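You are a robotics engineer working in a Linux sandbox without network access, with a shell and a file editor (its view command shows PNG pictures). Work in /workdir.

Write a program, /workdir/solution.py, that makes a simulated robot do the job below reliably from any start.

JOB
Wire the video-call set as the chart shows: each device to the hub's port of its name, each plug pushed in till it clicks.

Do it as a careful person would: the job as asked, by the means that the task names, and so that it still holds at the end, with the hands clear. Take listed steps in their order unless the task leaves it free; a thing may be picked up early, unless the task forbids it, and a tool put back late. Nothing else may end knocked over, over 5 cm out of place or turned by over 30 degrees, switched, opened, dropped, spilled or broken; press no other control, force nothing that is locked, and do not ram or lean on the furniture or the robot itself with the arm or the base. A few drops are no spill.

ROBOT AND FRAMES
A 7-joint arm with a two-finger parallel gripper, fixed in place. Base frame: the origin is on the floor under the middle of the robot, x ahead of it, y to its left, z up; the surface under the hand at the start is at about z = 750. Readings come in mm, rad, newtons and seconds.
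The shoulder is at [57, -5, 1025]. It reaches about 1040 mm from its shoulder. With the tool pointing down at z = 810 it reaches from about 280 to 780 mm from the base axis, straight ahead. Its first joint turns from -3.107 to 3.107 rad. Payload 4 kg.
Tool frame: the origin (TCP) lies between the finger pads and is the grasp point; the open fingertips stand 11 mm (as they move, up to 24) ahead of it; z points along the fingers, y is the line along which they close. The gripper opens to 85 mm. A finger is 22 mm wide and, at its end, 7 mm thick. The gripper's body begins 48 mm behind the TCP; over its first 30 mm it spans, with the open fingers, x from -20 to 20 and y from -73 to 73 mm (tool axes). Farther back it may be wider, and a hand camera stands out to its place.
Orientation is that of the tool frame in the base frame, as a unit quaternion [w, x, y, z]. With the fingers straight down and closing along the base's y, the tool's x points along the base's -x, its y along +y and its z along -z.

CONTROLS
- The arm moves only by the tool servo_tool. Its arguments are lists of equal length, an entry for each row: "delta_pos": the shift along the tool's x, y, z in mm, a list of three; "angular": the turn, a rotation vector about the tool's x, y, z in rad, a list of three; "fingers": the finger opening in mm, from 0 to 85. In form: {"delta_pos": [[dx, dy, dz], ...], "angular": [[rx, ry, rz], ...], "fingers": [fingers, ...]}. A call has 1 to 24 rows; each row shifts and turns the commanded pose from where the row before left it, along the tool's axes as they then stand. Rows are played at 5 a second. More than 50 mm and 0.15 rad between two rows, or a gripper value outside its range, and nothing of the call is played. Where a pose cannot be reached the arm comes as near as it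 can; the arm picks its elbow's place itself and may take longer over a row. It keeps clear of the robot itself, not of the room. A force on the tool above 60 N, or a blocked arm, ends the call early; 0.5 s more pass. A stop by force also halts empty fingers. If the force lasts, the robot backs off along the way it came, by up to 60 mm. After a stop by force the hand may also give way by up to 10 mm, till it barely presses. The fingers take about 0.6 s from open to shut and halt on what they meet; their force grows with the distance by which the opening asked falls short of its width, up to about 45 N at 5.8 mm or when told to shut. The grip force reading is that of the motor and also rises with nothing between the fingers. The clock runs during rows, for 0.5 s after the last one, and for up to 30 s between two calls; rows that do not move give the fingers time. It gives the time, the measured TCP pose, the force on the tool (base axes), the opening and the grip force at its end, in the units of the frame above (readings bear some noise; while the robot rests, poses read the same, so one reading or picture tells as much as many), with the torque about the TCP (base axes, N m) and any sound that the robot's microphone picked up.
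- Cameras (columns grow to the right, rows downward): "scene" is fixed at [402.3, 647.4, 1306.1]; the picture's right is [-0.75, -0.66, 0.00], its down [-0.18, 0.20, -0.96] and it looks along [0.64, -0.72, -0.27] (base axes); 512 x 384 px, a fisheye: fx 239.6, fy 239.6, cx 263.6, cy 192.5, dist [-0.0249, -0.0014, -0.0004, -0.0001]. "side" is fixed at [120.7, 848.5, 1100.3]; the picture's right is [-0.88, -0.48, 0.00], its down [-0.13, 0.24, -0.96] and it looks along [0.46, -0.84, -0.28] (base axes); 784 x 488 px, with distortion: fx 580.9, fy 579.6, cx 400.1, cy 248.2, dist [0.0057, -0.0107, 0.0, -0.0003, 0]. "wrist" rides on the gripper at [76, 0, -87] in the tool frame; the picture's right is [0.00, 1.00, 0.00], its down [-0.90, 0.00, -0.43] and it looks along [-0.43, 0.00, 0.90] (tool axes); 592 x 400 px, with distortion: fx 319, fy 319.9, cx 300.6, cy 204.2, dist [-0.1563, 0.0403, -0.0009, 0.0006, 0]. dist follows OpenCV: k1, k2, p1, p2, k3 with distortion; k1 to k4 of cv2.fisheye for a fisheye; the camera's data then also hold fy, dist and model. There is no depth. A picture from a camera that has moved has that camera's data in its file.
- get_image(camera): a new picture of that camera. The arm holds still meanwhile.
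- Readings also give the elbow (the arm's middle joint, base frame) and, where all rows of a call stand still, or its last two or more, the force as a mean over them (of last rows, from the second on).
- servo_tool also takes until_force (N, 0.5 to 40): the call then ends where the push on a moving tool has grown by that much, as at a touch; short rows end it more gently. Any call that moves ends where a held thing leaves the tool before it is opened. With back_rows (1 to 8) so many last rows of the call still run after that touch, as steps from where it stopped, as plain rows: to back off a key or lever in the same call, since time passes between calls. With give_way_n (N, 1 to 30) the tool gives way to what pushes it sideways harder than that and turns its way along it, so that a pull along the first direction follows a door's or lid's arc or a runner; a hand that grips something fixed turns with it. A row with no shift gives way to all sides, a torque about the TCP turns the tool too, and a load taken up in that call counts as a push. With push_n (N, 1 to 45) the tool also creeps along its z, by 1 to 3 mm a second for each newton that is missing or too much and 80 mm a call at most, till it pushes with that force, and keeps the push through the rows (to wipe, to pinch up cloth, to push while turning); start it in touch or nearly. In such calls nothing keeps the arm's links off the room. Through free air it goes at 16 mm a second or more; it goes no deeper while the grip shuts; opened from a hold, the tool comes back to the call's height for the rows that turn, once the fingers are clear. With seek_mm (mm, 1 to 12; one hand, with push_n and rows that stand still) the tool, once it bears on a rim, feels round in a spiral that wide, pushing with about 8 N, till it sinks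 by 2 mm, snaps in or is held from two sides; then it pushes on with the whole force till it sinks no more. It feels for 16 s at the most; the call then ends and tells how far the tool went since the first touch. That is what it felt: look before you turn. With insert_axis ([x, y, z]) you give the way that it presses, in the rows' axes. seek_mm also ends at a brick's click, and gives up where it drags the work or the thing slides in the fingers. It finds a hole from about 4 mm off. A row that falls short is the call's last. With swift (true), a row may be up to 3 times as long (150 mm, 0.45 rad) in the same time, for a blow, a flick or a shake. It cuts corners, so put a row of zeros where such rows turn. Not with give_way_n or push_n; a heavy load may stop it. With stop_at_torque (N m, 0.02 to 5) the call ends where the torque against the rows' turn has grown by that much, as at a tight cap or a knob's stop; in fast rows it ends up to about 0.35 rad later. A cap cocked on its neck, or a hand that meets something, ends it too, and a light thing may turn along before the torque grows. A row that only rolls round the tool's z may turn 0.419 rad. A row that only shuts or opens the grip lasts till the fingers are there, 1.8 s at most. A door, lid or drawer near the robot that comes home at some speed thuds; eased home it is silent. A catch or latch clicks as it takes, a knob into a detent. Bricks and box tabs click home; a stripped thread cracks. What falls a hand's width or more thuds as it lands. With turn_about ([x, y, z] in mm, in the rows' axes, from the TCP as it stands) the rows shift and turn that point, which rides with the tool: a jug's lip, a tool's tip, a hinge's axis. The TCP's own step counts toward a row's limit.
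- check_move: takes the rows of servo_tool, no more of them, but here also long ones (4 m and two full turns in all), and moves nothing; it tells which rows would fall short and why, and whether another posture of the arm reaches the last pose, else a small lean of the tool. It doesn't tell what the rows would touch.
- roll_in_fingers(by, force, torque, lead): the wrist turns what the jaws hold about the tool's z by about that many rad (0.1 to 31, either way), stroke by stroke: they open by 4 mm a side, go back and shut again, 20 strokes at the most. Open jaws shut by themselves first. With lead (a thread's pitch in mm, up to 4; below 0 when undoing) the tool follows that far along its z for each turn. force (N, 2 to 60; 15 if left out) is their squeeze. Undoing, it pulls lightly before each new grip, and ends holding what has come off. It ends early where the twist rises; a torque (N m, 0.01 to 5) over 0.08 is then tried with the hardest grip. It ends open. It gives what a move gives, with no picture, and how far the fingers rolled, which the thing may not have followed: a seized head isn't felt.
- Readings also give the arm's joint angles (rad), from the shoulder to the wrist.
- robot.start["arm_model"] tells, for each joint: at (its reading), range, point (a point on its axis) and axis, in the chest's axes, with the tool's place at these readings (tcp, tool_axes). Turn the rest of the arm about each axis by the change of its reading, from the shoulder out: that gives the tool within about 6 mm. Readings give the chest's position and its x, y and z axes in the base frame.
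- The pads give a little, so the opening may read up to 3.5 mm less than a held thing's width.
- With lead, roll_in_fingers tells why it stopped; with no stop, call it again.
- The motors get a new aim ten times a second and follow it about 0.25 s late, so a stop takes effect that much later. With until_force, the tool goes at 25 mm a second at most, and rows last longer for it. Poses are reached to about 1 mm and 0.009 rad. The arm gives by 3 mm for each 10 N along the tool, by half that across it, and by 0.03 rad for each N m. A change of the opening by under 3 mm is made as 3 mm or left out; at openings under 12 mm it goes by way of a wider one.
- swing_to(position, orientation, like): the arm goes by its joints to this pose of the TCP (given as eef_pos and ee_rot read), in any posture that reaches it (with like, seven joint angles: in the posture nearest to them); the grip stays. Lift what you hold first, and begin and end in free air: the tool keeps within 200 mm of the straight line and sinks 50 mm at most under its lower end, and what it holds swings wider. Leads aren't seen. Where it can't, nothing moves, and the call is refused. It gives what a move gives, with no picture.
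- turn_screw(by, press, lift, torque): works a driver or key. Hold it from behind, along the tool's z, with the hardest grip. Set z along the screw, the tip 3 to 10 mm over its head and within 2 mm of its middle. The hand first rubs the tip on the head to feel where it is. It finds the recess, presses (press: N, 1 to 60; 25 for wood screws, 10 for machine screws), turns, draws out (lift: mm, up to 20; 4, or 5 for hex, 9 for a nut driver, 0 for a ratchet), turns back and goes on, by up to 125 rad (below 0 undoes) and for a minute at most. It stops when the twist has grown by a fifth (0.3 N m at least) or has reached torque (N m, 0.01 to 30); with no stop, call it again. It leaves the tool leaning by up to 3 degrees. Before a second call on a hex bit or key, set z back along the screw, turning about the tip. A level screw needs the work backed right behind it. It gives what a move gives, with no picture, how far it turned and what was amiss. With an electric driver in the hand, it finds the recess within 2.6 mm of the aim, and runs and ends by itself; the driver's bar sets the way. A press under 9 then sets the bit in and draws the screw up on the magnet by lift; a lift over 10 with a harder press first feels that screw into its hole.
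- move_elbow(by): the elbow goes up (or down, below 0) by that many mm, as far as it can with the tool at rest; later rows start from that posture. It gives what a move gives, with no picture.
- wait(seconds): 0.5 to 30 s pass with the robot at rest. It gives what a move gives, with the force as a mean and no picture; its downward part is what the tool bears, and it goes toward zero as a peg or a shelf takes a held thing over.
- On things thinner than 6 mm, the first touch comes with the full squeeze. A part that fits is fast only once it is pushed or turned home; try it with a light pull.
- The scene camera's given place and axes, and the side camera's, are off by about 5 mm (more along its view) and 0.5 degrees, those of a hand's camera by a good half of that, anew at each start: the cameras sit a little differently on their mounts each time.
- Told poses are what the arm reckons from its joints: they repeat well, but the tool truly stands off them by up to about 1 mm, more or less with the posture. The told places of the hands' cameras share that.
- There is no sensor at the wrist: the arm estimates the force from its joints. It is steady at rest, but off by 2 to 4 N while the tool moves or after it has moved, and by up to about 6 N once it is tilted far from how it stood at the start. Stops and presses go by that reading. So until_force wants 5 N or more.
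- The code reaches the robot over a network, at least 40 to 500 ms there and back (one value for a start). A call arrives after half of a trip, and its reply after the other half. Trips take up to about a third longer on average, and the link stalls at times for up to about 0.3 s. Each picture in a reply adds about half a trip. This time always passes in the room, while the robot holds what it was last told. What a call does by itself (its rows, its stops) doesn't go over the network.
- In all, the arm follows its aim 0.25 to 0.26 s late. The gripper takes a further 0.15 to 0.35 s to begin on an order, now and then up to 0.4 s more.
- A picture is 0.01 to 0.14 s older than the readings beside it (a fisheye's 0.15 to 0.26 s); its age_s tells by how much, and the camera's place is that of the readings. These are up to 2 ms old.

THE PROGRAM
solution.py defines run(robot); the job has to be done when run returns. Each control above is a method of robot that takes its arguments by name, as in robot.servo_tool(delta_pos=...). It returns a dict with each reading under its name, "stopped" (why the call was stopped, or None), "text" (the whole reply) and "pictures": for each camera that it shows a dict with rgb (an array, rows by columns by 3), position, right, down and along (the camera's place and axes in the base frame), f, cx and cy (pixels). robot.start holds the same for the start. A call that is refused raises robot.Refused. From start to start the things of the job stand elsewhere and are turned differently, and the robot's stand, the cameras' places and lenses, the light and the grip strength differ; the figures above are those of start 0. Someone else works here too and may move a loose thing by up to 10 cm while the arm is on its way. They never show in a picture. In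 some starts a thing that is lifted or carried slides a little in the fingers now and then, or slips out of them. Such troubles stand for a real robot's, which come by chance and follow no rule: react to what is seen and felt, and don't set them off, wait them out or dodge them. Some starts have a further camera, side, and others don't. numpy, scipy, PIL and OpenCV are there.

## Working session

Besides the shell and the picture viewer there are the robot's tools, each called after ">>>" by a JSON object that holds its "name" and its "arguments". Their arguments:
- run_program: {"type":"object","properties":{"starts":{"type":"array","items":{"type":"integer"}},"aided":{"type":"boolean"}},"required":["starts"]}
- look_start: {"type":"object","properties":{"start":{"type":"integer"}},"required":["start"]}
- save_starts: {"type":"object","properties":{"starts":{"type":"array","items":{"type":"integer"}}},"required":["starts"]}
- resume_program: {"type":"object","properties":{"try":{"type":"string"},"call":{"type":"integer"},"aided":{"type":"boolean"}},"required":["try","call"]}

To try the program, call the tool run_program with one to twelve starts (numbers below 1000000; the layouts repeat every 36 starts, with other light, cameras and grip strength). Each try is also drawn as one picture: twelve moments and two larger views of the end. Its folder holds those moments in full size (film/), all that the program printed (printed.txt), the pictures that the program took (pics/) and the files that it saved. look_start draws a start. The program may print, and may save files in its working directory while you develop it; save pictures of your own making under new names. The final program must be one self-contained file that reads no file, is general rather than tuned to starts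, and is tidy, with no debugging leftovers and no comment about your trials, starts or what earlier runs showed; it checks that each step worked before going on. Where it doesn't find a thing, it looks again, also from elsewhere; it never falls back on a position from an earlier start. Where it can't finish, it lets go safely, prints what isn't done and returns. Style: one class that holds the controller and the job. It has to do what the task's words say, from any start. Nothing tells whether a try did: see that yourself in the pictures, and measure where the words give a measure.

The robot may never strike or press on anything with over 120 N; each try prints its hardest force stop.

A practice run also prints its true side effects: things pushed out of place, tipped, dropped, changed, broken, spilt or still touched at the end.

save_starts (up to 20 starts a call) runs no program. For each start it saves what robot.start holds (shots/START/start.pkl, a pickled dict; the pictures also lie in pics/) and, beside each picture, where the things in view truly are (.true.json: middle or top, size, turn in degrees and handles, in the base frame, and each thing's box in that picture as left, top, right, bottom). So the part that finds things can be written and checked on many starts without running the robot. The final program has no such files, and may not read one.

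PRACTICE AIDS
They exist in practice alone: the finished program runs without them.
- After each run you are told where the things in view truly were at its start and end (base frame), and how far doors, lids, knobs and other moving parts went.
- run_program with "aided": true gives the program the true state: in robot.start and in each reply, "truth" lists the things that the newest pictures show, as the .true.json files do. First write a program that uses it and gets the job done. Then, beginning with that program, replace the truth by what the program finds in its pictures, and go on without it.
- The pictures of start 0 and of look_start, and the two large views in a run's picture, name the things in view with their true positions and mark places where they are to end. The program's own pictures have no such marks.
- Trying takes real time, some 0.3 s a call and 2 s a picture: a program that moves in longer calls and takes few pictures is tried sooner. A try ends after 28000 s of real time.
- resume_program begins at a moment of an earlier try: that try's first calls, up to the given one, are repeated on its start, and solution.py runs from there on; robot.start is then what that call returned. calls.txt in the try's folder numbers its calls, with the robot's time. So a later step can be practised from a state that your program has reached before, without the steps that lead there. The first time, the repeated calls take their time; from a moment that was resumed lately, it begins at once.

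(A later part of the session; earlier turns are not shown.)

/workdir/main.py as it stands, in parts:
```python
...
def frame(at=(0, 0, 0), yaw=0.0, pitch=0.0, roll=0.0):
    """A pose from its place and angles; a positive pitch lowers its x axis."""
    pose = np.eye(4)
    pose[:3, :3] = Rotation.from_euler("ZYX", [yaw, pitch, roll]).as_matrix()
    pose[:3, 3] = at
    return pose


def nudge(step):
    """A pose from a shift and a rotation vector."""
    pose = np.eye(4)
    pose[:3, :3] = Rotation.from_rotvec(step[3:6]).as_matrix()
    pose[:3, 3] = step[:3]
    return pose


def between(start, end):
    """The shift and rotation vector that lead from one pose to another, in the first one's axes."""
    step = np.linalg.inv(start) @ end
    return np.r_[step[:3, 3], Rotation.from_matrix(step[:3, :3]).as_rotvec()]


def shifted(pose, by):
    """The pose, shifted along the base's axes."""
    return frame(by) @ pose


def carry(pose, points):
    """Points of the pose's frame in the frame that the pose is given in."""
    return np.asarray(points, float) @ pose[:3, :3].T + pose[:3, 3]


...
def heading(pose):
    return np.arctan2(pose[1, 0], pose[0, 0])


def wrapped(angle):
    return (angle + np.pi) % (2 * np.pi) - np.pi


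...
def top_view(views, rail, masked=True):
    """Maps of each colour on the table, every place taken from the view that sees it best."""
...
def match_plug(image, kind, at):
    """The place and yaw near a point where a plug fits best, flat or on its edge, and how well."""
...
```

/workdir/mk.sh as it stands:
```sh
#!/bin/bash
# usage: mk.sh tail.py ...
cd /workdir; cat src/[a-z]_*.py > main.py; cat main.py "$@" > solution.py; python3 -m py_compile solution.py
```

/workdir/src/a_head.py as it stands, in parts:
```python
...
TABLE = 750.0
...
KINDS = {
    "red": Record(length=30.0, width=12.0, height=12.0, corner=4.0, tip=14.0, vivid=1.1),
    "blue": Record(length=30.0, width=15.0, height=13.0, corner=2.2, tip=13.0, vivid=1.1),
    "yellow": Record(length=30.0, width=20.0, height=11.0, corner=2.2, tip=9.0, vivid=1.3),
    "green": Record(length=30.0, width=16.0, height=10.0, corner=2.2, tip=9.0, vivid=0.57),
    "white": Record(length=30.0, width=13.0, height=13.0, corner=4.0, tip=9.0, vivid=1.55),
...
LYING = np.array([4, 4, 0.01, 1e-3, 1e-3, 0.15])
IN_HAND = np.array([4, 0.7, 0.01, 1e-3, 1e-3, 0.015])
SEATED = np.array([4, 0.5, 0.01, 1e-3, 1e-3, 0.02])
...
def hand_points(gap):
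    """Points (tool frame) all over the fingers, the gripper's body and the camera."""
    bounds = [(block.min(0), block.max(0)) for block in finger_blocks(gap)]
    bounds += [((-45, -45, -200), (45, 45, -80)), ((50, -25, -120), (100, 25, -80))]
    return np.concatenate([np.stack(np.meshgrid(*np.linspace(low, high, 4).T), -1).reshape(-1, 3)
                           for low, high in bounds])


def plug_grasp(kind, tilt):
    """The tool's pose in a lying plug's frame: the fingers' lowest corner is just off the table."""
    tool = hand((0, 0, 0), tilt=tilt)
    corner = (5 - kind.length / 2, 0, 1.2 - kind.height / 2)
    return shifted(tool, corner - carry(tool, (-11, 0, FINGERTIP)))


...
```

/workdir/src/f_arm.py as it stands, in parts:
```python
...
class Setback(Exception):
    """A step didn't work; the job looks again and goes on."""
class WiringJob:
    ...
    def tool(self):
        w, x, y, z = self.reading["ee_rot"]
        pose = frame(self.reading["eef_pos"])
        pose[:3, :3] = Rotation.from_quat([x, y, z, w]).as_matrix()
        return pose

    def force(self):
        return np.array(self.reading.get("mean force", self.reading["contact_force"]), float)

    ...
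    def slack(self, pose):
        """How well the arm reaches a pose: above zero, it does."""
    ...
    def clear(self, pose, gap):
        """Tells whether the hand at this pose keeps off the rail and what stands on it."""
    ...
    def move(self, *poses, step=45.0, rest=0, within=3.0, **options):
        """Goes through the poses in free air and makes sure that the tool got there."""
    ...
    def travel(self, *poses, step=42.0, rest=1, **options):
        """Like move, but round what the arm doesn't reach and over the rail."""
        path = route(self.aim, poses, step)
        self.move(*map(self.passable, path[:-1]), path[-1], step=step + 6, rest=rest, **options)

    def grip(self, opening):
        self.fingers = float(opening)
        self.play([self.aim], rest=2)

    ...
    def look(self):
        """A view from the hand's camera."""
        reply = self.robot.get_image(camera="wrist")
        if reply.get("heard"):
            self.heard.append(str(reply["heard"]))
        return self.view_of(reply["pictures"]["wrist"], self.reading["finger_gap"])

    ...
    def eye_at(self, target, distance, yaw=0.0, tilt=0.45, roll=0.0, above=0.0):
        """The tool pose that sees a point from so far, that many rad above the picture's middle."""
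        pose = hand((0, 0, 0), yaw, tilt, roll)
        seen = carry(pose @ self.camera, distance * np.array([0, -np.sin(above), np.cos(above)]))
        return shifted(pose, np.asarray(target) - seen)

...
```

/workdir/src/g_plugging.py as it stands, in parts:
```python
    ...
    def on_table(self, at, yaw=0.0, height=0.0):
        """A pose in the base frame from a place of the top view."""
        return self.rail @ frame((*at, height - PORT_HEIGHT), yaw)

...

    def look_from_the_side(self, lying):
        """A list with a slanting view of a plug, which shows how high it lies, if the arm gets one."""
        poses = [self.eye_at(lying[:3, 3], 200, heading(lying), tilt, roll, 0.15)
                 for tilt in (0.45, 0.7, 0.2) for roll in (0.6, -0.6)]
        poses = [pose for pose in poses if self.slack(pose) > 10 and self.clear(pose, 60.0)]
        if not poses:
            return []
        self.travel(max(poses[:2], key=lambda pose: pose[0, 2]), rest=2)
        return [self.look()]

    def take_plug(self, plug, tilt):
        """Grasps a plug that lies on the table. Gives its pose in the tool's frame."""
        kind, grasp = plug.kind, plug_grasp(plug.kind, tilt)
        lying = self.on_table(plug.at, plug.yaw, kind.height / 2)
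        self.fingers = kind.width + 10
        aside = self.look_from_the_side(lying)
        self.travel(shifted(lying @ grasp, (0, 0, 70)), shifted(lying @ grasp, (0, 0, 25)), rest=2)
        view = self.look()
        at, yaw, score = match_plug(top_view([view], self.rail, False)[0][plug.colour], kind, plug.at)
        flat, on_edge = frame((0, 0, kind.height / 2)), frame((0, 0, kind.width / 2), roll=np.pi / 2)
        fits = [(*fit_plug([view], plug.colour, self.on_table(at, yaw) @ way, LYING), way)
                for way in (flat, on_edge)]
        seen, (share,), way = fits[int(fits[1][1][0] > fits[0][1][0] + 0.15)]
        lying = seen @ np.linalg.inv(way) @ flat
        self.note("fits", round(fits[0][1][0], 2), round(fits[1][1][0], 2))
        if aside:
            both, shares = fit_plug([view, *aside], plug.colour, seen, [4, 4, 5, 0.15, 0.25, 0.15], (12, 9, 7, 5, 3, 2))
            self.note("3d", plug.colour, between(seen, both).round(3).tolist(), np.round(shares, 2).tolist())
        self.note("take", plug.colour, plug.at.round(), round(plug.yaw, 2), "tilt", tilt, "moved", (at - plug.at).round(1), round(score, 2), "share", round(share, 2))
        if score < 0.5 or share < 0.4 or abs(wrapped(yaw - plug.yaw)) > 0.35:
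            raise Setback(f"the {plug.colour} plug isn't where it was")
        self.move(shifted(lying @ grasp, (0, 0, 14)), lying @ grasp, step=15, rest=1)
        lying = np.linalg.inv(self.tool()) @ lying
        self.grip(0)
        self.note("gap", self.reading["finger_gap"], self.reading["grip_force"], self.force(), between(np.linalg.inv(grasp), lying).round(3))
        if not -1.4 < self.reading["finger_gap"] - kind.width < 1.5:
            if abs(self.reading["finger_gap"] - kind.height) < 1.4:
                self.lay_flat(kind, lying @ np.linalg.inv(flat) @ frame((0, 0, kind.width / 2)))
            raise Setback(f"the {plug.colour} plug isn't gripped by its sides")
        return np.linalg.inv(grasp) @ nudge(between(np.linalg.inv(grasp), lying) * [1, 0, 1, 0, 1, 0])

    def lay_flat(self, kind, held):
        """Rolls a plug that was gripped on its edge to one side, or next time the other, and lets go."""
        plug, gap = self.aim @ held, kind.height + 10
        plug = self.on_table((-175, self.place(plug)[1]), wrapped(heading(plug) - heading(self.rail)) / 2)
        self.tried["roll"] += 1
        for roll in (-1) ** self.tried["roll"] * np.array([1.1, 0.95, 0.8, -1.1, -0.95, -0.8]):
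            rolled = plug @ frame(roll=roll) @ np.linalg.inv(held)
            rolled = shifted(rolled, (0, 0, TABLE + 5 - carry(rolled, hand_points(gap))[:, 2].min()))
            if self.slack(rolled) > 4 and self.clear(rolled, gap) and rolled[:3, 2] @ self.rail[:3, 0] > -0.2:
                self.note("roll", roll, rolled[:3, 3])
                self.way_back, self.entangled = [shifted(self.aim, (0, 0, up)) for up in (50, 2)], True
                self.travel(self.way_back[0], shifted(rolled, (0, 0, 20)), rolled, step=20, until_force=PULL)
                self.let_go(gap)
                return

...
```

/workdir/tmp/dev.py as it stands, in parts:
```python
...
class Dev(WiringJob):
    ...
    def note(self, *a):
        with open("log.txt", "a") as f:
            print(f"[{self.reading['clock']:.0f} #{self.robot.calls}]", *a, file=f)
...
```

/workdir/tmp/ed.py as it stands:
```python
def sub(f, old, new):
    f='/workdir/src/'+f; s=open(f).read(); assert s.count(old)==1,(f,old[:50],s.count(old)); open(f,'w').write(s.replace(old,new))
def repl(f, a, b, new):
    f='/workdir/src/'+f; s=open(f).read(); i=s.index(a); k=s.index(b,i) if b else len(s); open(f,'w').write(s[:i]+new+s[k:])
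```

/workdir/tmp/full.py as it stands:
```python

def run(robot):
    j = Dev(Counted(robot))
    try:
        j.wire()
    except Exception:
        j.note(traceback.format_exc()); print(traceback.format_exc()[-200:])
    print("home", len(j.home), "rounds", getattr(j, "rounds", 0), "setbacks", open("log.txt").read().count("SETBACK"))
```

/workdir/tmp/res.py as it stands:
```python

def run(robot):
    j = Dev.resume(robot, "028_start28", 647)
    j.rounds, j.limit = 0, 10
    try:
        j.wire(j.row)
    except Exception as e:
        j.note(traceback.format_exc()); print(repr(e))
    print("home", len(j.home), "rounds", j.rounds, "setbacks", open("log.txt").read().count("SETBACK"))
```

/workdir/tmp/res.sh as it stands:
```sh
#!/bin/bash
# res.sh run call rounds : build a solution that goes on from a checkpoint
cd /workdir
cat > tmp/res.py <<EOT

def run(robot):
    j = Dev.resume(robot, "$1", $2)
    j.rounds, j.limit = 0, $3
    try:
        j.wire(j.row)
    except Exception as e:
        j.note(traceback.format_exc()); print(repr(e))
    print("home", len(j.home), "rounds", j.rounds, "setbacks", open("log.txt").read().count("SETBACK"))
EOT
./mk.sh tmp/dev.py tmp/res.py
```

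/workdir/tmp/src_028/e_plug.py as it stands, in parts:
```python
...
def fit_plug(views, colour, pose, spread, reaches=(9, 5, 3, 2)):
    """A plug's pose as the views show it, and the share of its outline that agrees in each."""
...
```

View /workdir/tmp/a.png

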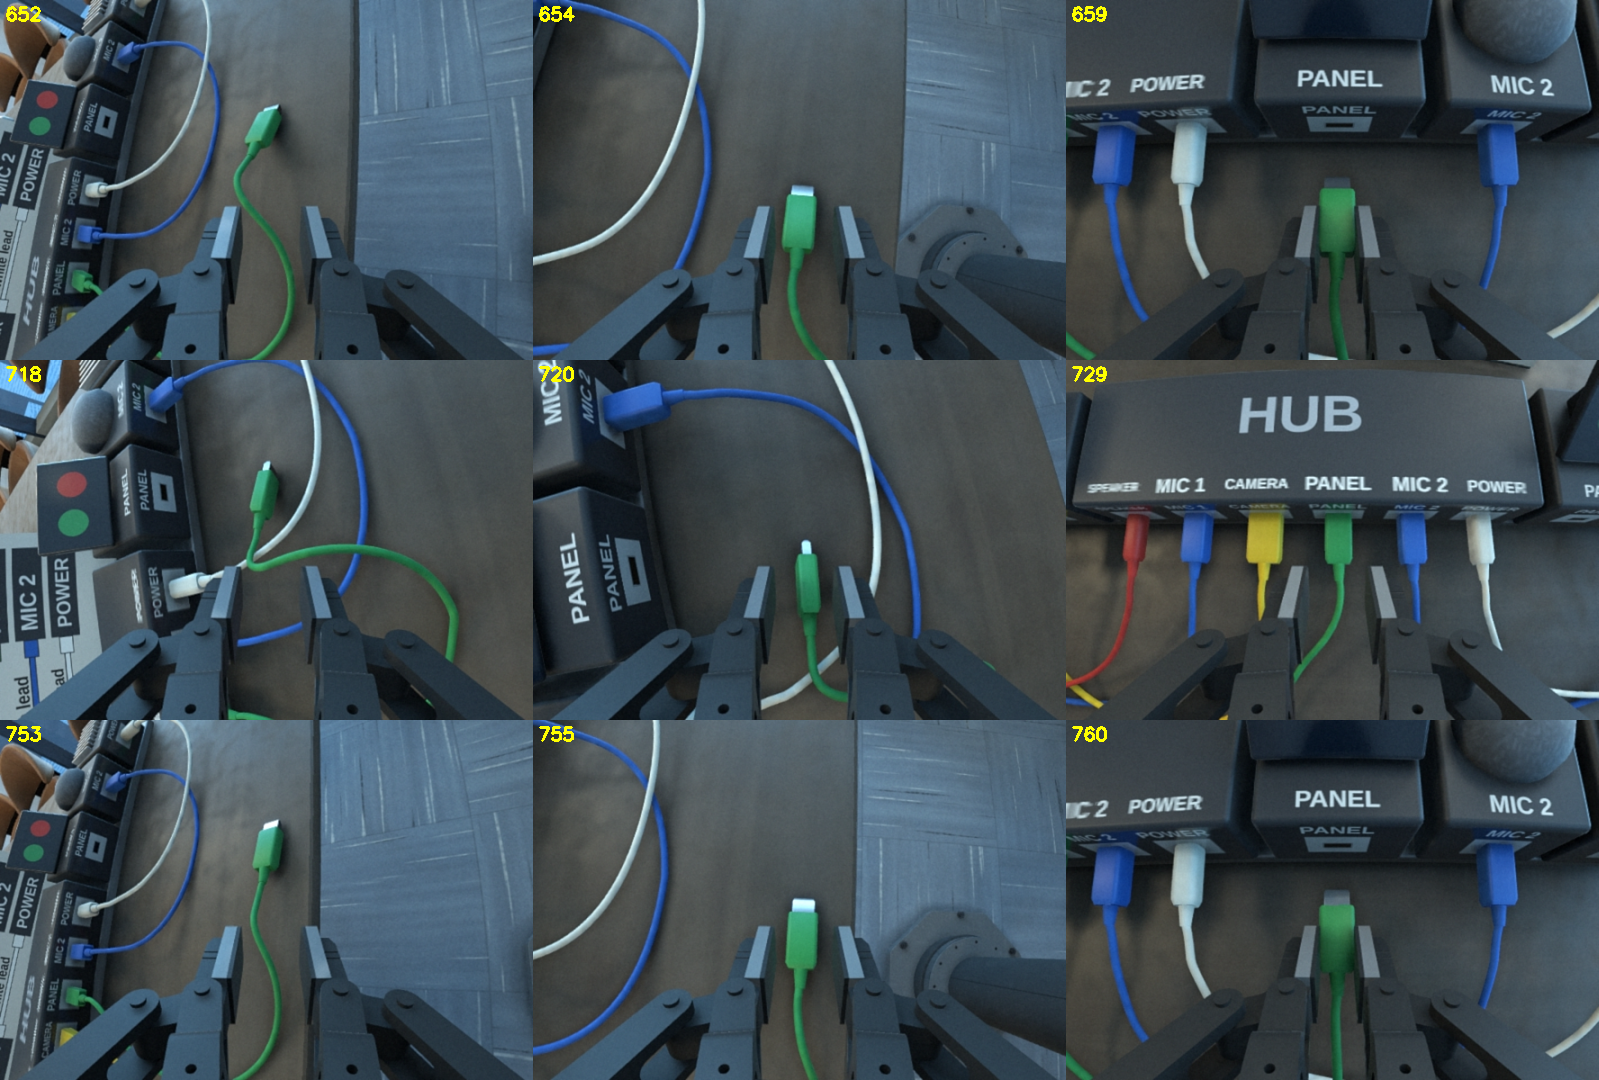

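```bash
cd /workdir/tmp && cat > e.py <<'E'
from ed import *
repl('g_plugging.py','    def look_from_the_side(self','    def lay_flat(self','''    def look_from_the_side(self, lying):
        """A list with a slanting view of a plug, which shows how high it lies, if the arm gets one."""
        poses = [self.eye_at(lying[:3, 3], 200, heading(lying), tilt, roll, 0.15)
                 for tilt in (0.45, 0.7, 0.2) for roll in (0.6, -0.6)]
        poses = [pose for pose in poses if self.slack(pose) > 10 and self.clear(pose, 60.0)]
        if not poses:
            return []
        self.travel(max(poses[:2], key=lambda pose: pose[0, 2]), rest=2)
        return [self.look()]

    def inspect(self, plug, grasp):
        """Brings the hand over a plug. Gives the plug's pose as seen from close by, less its roll."""
        kind = plug.kind
        lying = self.on_table(plug.at, plug.yaw, kind.height / 2)
        aside = self.look_from_the_side(lying)
        self.travel(shifted(lying @ grasp, (0, 0, 70)), shifted(lying @ grasp, (0, 0, 30)), rest=2)
        view = self.look()
        at, yaw, score = match_plug(top_view([view], self.rail, False)[0][plug.colour], kind, plug.at)
        lying, (share,) = fit_plug([view], plug.colour, self.on_table(at, yaw, kind.height / 2), LYING)
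        self.note("take", plug.colour, plug.at.round(), round(plug.yaw, 2), "moved", (at - plug.at).round(1), round(score, 2), "share", round(share, 2))
        if aside:
            raised, agreement = fit_raised_plug([view, *aside], plug.colour, lying)
            dip = -np.arcsin(raised[2, 0])
            self.note("3d", plug.colour, between(lying, raised).round(3).tolist(), round(agreement, 2), round(dip, 3))
            if agreement > 0.55 and (abs(dip) > 0.07 or raised[2, 3] > lying[2, 3] + 2):
                lying, share = frame(raised[:3, 3], heading(raised), dip), agreement
        if score < 0.5 or share < 0.4 or abs(wrapped(yaw - plug.yaw)) > 0.35:
            raise Setback(f"the {plug.colour} plug isn't where it was")
        return lying

    def take_plug(self, plug, tilt):
        """Grasps a plug that lies on the table. Gives its pose in the tool's frame."""
        kind, grasp = plug.kind, plug_grasp(plug.kind, tilt)
        self.fingers = kind.width + 10
        lying = self.inspect(plug, grasp)
        for level in np.linspace(0, np.arcsin(lying[2, 0]), 4):
            pose = lying @ frame(pitch=level) @ grasp
            pose = shifted(pose, (0, 0, max(0, TABLE + 0.3 - carry(pose, hand_points(0))[:, 2].min())))
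            if self.slack(shifted(pose, (0, 0, 14))) > 0 and self.clear(pose, self.fingers):
                break
        self.move(shifted(pose, (0, 0, 14)), pose, step=15, rest=1)
        planned = np.linalg.inv(pose) @ lying
        error = between(planned, np.linalg.inv(self.tool()) @ lying)
        held = planned @ nudge(error * [1, 0, 1, 0, 1, 0])
        self.grip(0)
        self.note("gap", self.reading["finger_gap"], self.reading["grip_force"], self.force(), error.round(3), between(lying @ grasp, pose).round(2))
        if not -1.4 < self.reading["finger_gap"] - kind.width < 1.5:
            if abs(self.reading["finger_gap"] - kind.height) < 1.4:
                self.lay_flat(kind, held)
            raise Setback(f"the {plug.colour} plug isn't gripped by its sides")
        return held

''')
open('/workdir/src/e_plug.py','a').write('''

def fit_raised_plug(views, colour, flat):
    """The pose of a plug that may be propped up or on its edge, and how well the views agree."""
    kind, fits = KINDS[colour], []
    towards = views[0].pose[:3, 3] - flat[:3, 3]
    for roll in (0, np.pi / 2) if kind.width > kind.height + 4 else (0,):
        for up, dip in ((0, 0), (6, 0.3), (14, 0.4)):
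            guess = shifted(flat, up * towards / towards[2]) @ frame(pitch=dip, roll=roll)
            pose, shares = fit_plug(views, colour, guess, PROPPED, (9, 6, 4, 3, 2))
            fits.append((pose, min(shares) - 0.05 * (up > 0 or roll > 0)))
    return max(fits, key=lambda fit: fit[1])
''')
sub('a_head.py','''IN_HAND =''','''PROPPED = np.array([4, 4, 4, 0.1, 0.2, 0.15])
IN_HAND =''')
E
python3 e.py && ./res.sh 028_start28 647 10
```

```text
(no output)
```

>>> {"name": "resume_program", "arguments": {"try": "028_start28", "call": 647}}

```text
start 28: the program ran to its end; ended at 1269 s after 48 calls; force stops 0; side effects: none; picture: runs/033_start28/film.png
truly, at the start (base frame, mm): red lead middle [516.0, -75.0, 753.0]; red plug middle [585.0, 3.0, 756.0], turned -57.0 degrees; red plug middle [615.0, -45.0, 756.0], turned -57.0 degrees; blue lead middle [510.0, 60.0, 753.0]; blue plug middle [576.0, 123.0, 756.0], turned -65.0 degrees; blue plug middle [620.0, 89.0, 756.0], turned -66.0 degrees; yellow lead middle [482.0, 438.0, 752.0]; yellow plug middle [581.0, 416.0, 755.0], turned -118.0 degrees; yellow plug middle [554.0, 367.0, 755.0], turned -118.0 degrees; green lead middle [535.0, -288.0, 754.0]; green plug middle [634.0, -287.0, 755.0], turned -107.0 degrees; green plug middle [624.0, -342.0, 755.0], turned -105.0 degrees; blue lead middle [545.0, -199.0, 753.0]; blue plug middle [646.0, -173.0, 756.0], turned -89.0 degrees; blue plug middle [644.0, -230.0, 757.0], turned -94.0 degrees; white lead middle [511.0, 165.0, 753.0]
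truly, at the end (base frame, mm): red lead middle [614.0, 278.0, 772.0]; red plug middle [699.0, 395.0, 786.0], turned -90.0 degrees; red plug middle [699.0, 160.0, 786.0], turned -91.0 degrees; blue lead middle [609.0, 216.0, 766.0]; blue plug middle [699.0, 315.0, 786.0], turned -89.0 degrees; blue plug middle [698.0, 116.0, 786.0], turned -91.0 degrees; yellow lead middle [605.0, 154.0, 767.0]; yellow plug middle [697.0, 235.0, 786.0], turned -90.0 degrees; yellow plug middle [696.0, 72.0, 786.0], turned -91.0 degrees; green lead middle [606.0, -54.0, 769.0]; green plug middle [696.0, -135.0, 786.0], turned 89.0 degrees; green plug middle [696.0, 28.0, 786.0], turned 91.0 degrees; blue lead middle [609.0, -116.0, 765.0]; blue plug middle [698.0, -17.0, 786.0], turned -88.0 degrees; blue plug middle [698.0, -215.0, 786.0], turned -91.0 degrees; white lead middle [616.0, -179.0, 770.0]
All six leads are wired.
home 12 rounds 2 setbacks 0
```

```bash
cd /workdir/tmp && cut -c1-200 ../runs/033_start28/log.txt | grep -vE "joints|checkpoint" | head -16; ./res.sh 028_start28 297 20
```

```text
[1217 #650] scene [('green', [([-199.0, -154.0], -1.5, 1.0)], 65, ['PANEL'], -22.0)]
[1217 #650] steps [(0.0, 'plug', 'green', 'PANEL'), (1.2, 'tug', 'green', 'PANEL'), (4.5, 'plug', 'green', 'PANEL'), (8.0, 'drag', 'green', None)] None
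[1224 #654] take green [-199. -154.] -1.46 moved [2. 0.] 1.18 share 0.67
[1224 #654] 3d green [-0.323, -0.242, 6.089, 0.062, 0.477, 0.017] 0.73 0.475
[1228 #656] gap 16.0 38.9 [ 2.15  0.27 -0.29] [-0.374 -0.234 -0.045  0.002 -0.001 -0.001] [-0. -0.  0.  0. -0. -0.]
[1233 #659] in hand [ 1.214 -0.749  0.     0.    -0.     0.007] 0.75 free [-0.022 -0.023  1.005  0.001 -0.035  0.002] 0.81 rail [-0.002 -0.061  0.052  0.     0.     0.   ] 107
[1237 #661] probe 0 1.1 tip [ 4.1 -0.7  0.6] F [-1.2 -1.   0.6]
[1238 #662]   push [ 6.  -0.1  1.1] tip [ 4.8 -0.4  0.5] F [-9.9 -0.6  3.3] rot [ 0.002 -0.008  0.001] 16.0 []
[1240 #663]   push [10.  -0.2  2.3] tip [ 6.5 -0.6  0.5] F [-13.6  -0.7   3.2] rot [ 0.001 -0.008  0.002] 16.0 []
[1241 #664]   push [14.  -0.3  3.4] tip [ 6.5 -0.6  0.5] F [-19.   -0.8   4. ] rot [ 0.007 -0.006 -0.002] 16.0 []
[1242 #665]   push [18.  -0.4  4.6] tip [10.6 -0.8  0.5] F [-19.2  -0.7   2.5] rot [ 0.001 -0.006 -0.004] 16.0 ['snap']
[1246 #669] seat green -185.0 0.2 0.93
[1248 #671] seat white -345.0 0.5 0.79
[1250 #673] seat blue -265.0 -0.1 0.8
[1252 #675] seat green -185.0 0.2 0.93
[1253 #677] seat white -110.0 0.4 0.79
```

>>> {"name": "resume_program", "arguments": {"try": "028_start28", "call": 297}}

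```text
start 28: the program ran to its end; ended at 848 s after 168 calls; force stops 0; side effects: none; picture: runs/034_start28/film.png
truly, at the start (base frame, mm): red lead middle [516.0, -75.0, 753.0]; red plug middle [585.0, 3.0, 756.0], turned -57.0 degrees; red plug middle [615.0, -45.0, 756.0], turned -57.0 degrees; blue lead middle [510.0, 60.0, 753.0]; blue plug middle [576.0, 123.0, 756.0], turned -65.0 degrees; blue plug middle [620.0, 89.0, 756.0], turned -66.0 degrees; yellow lead middle [482.0, 438.0, 752.0]; yellow plug middle [581.0, 416.0, 755.0], turned -118.0 degrees; yellow plug middle [554.0, 367.0, 755.0], turned -118.0 degrees; green lead middle [535.0, -288.0, 754.0]; green plug middle [634.0, -287.0, 755.0], turned -107.0 degrees; green plug middle [624.0, -342.0, 755.0], turned -105.0 degrees; blue lead middle [545.0, -199.0, 753.0]; blue plug middle [646.0, -173.0, 756.0], turned -89.0 degrees; blue plug middle [644.0, -230.0, 757.0], turned -94.0 degrees; white lead middle [511.0, 165.0, 753.0]
truly, at the end (base frame, mm): red lead middle [614.0, 278.0, 772.0]; red plug middle [699.0, 395.0, 786.0], turned -90.0 degrees; red plug middle [699.0, 160.0, 786.0], turned -91.0 degrees; blue lead middle [609.0, 216.0, 766.0]; blue plug middle [699.0, 315.0, 786.0], turned -89.0 degrees; blue plug middle [698.0, 116.0, 786.0], turned -91.0 degrees; yellow lead middle [605.0, 154.0, 767.0]; yellow plug middle [697.0, 235.0, 786.0], turned -90.0 degrees; yellow plug middle [696.0, 72.0, 786.0], turned -91.0 degrees; green lead middle [604.0, -55.0, 769.0]; green plug middle [696.0, -135.0, 786.0], turned 89.0 degrees; green plug middle [696.0, 27.0, 786.0], turned 93.0 degrees; blue lead middle [609.0, -115.0, 766.0]; blue plug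 middle [698.0, -17.0, 786.0], turned -89.0 degrees; blue plug middle [698.0, -215.0, 786.0], turned -91.0 degrees; white lead middle [614.0, -178.0, 773.0]
All six leads are wired.
home 12 rounds 8 setbacks 0
```

```bash
cd /workdir/tmp && cut -c1-170 ../runs/034_start28/log.txt | grep -E "steps|3d|SETB|CAUGHT|STOP|roll" | head -40; ./res.sh 028_start28 316 20
```

```text
[558 #306] steps [(5.2, 'carry', 'green', 'PANEL'), (9.3, 'carry', 'white', 'POWER'), (10.5, 'tug', 'green', None), (14.2, 'drag', 'green', None), (14.4, 'tug', 'white', 
[608 #320] steps [(2.2, 'plug', 'green', 'PANEL'), (2.3, 'plug', 'green', 'PANEL'), (5.5, 'carry', 'green', 'PANEL')] None
[614 #324] 3d green [0.015, 0.127, 0.757, 0.058, -0.002, -0.003] 0.9 -0.002
[643 #341] steps [(0.0, 'plug', 'green', 'PANEL'), (1.3, 'tug', 'green', 'PANEL'), (3.8, 'plug', 'green', 'PANEL'), (8.1, 'drag', 'green', None)] None
[650 #345] 3d green [0.059, 0.064, -0.264, 0.013, -0.006, 0.002] 0.92 -0.006
[683 #369] steps [(4.5, 'carry', 'white', 'POWER'), (14.3, 'tug', 'white', None), (14.8, 'tug', 'white', None), (17.0, 'drag', 'white', None)] (-2.5, array([-115., -315.]
[731 #384] steps [(2.8, 'plug', 'white', 'POWER'), (4.8, 'plug', 'white', 'POWER'), (6.0, 'carry', 'white', 'POWER')] None
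[738 #388] 3d white [-0.02, 0.156, -0.413, 0.068, 0.001, -0.001] 0.9 0.001
[764 #406] steps [(1.5, 'tug', 'white', 'POWER'), (8.0, 'drag', 'white', None)] (3, array([-180., -260.]), 0.5)
[791 #419] steps [(0.0, 'plug', 'white', 'POWER'), (2.7, 'tug', 'white', 'POWER'), (4.6, 'plug', 'white', 'POWER'), (8.1, 'drag', 'white', None)] None
[799 #423] 3d white [-0.094, 0.075, 0.111, 0.031, -0.002, -0.0] 0.91 -0.001
```

>>> {"name": "resume_program", "arguments": {"try": "028_start28", "call": 316}}

```text
start 28: the program ran to its end; ended at 875 s after 159 calls; force stops 0; side effects: none; picture: runs/035_start28/film.png
truly, at the start (base frame, mm): red lead middle [516.0, -75.0, 753.0]; red plug middle [585.0, 3.0, 756.0], turned -57.0 degrees; red plug middle [615.0, -45.0, 756.0], turned -57.0 degrees; blue lead middle [510.0, 60.0, 753.0]; blue plug middle [576.0, 123.0, 756.0], turned -65.0 degrees; blue plug middle [620.0, 89.0, 756.0], turned -66.0 degrees; yellow lead middle [482.0, 438.0, 752.0]; yellow plug middle [581.0, 416.0, 755.0], turned -118.0 degrees; yellow plug middle [554.0, 367.0, 755.0], turned -118.0 degrees; green lead middle [535.0, -288.0, 754.0]; green plug middle [634.0, -287.0, 755.0], turned -107.0 degrees; green plug middle [624.0, -342.0, 755.0], turned -105.0 degrees; blue lead middle [545.0, -199.0, 753.0]; blue plug middle [646.0, -173.0, 756.0], turned -89.0 degrees; blue plug middle [644.0, -230.0, 757.0], turned -94.0 degrees; white lead middle [511.0, 165.0, 753.0]
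truly, at the end (base frame, mm): red lead middle [614.0, 278.0, 772.0]; red plug middle [699.0, 395.0, 786.0], turned -90.0 degrees; red plug middle [699.0, 160.0, 786.0], turned -91.0 degrees; blue lead middle [609.0, 216.0, 766.0]; blue plug middle [699.0, 315.0, 786.0], turned -89.0 degrees; blue plug middle [698.0, 116.0, 786.0], turned -91.0 degrees; yellow lead middle [605.0, 154.0, 767.0]; yellow plug middle [697.0, 235.0, 786.0], turned -90.0 degrees; yellow plug middle [696.0, 72.0, 786.0], turned -91.0 degrees; green lead middle [606.0, -56.0, 772.0]; green plug middle [696.0, -135.0, 786.0], turned 89.0 degrees; green plug middle [696.0, 28.0, 786.0], turned 89.0 degrees; blue lead middle [609.0, -114.0, 766.0]; blue plug middle [698.0, -17.0, 786.0], turned -88.0 degrees; blue plug middle [698.0, -215.0, 786.0], turned -91.0 degrees; white lead middle [614.0, -179.0, 770.0]
All six leads are wired.
home 12 rounds 8 setbacks 0
```

```bash
cd /workdir/tmp && cut -c1-170 ../runs/035_start28/log.txt | grep -E "steps|3d|SETB|CAUGHT|STOP|roll" | head -50
```

```text
[601 #319] steps [(5.4, 'carry', 'green', 'PANEL'), (7.7, 'plug', 'green', 'PANEL')] (0.0, array([ -77.5, -157.5]), 0.0, False)
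[644 #332] steps [(2.2, 'plug', 'green', 'PANEL'), (2.3, 'plug', 'green', 'PANEL'), (7.3, 'carry', 'green', 'PANEL')] None
[652 #336] 3d green [0.128, 0.07, 8.772, -0.016, 0.6, -0.006] 0.84 0.6
[682 #355] steps [(0.0, 'plug', 'green', 'PANEL'), (1.4, 'tug', 'green', 'PANEL'), (3.3, 'plug', 'green', 'PANEL'), (8.0, 'drag', 'green', None)] None
[690 #359] 3d green [0.165, 0.025, -1.126, -0.013, -0.012, -0.0] 0.88 -0.012
[720 #382] steps [(4.5, 'carry', 'white', 'POWER'), (14.3, 'tug', 'white', None), (14.8, 'tug', 'white', None), (17.0, 'drag', 'white', None)] (-2.5, array([-107.5, -315.
[769 #397] steps [(2.8, 'plug', 'white', 'POWER'), (5.0, 'plug', 'white', 'POWER'), (6.0, 'carry', 'white', 'POWER')] None
[775 #401] 3d white [-0.001, -0.124, 0.309, -0.051, -0.006, -0.001] 0.9 -0.006
[795 #417] steps [(1.6, 'tug', 'white', 'POWER'), (8.0, 'drag', 'white', None)] (3, array([-180., -260.]), 0.5)
[822 #430] steps [(0.0, 'plug', 'white', 'POWER'), (2.8, 'tug', 'white', 'POWER'), (4.5, 'plug', 'white', 'POWER'), (8.0, 'drag', 'white', None)] None
[829 #434] 3d white [-0.204, 0.045, 0.334, 0.019, 0.009, -0.002] 0.91 0.009
```

```bash
cd /workdir/tmp && python3 - <<'E'
from ed import *
sub('g_plugging.py','abs(dip) > 0.07','abs(dip) > 0.04')
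E
cd .. && ./mk.sh tmp/dev.py tmp/full.py
```

```text
(no output)
```

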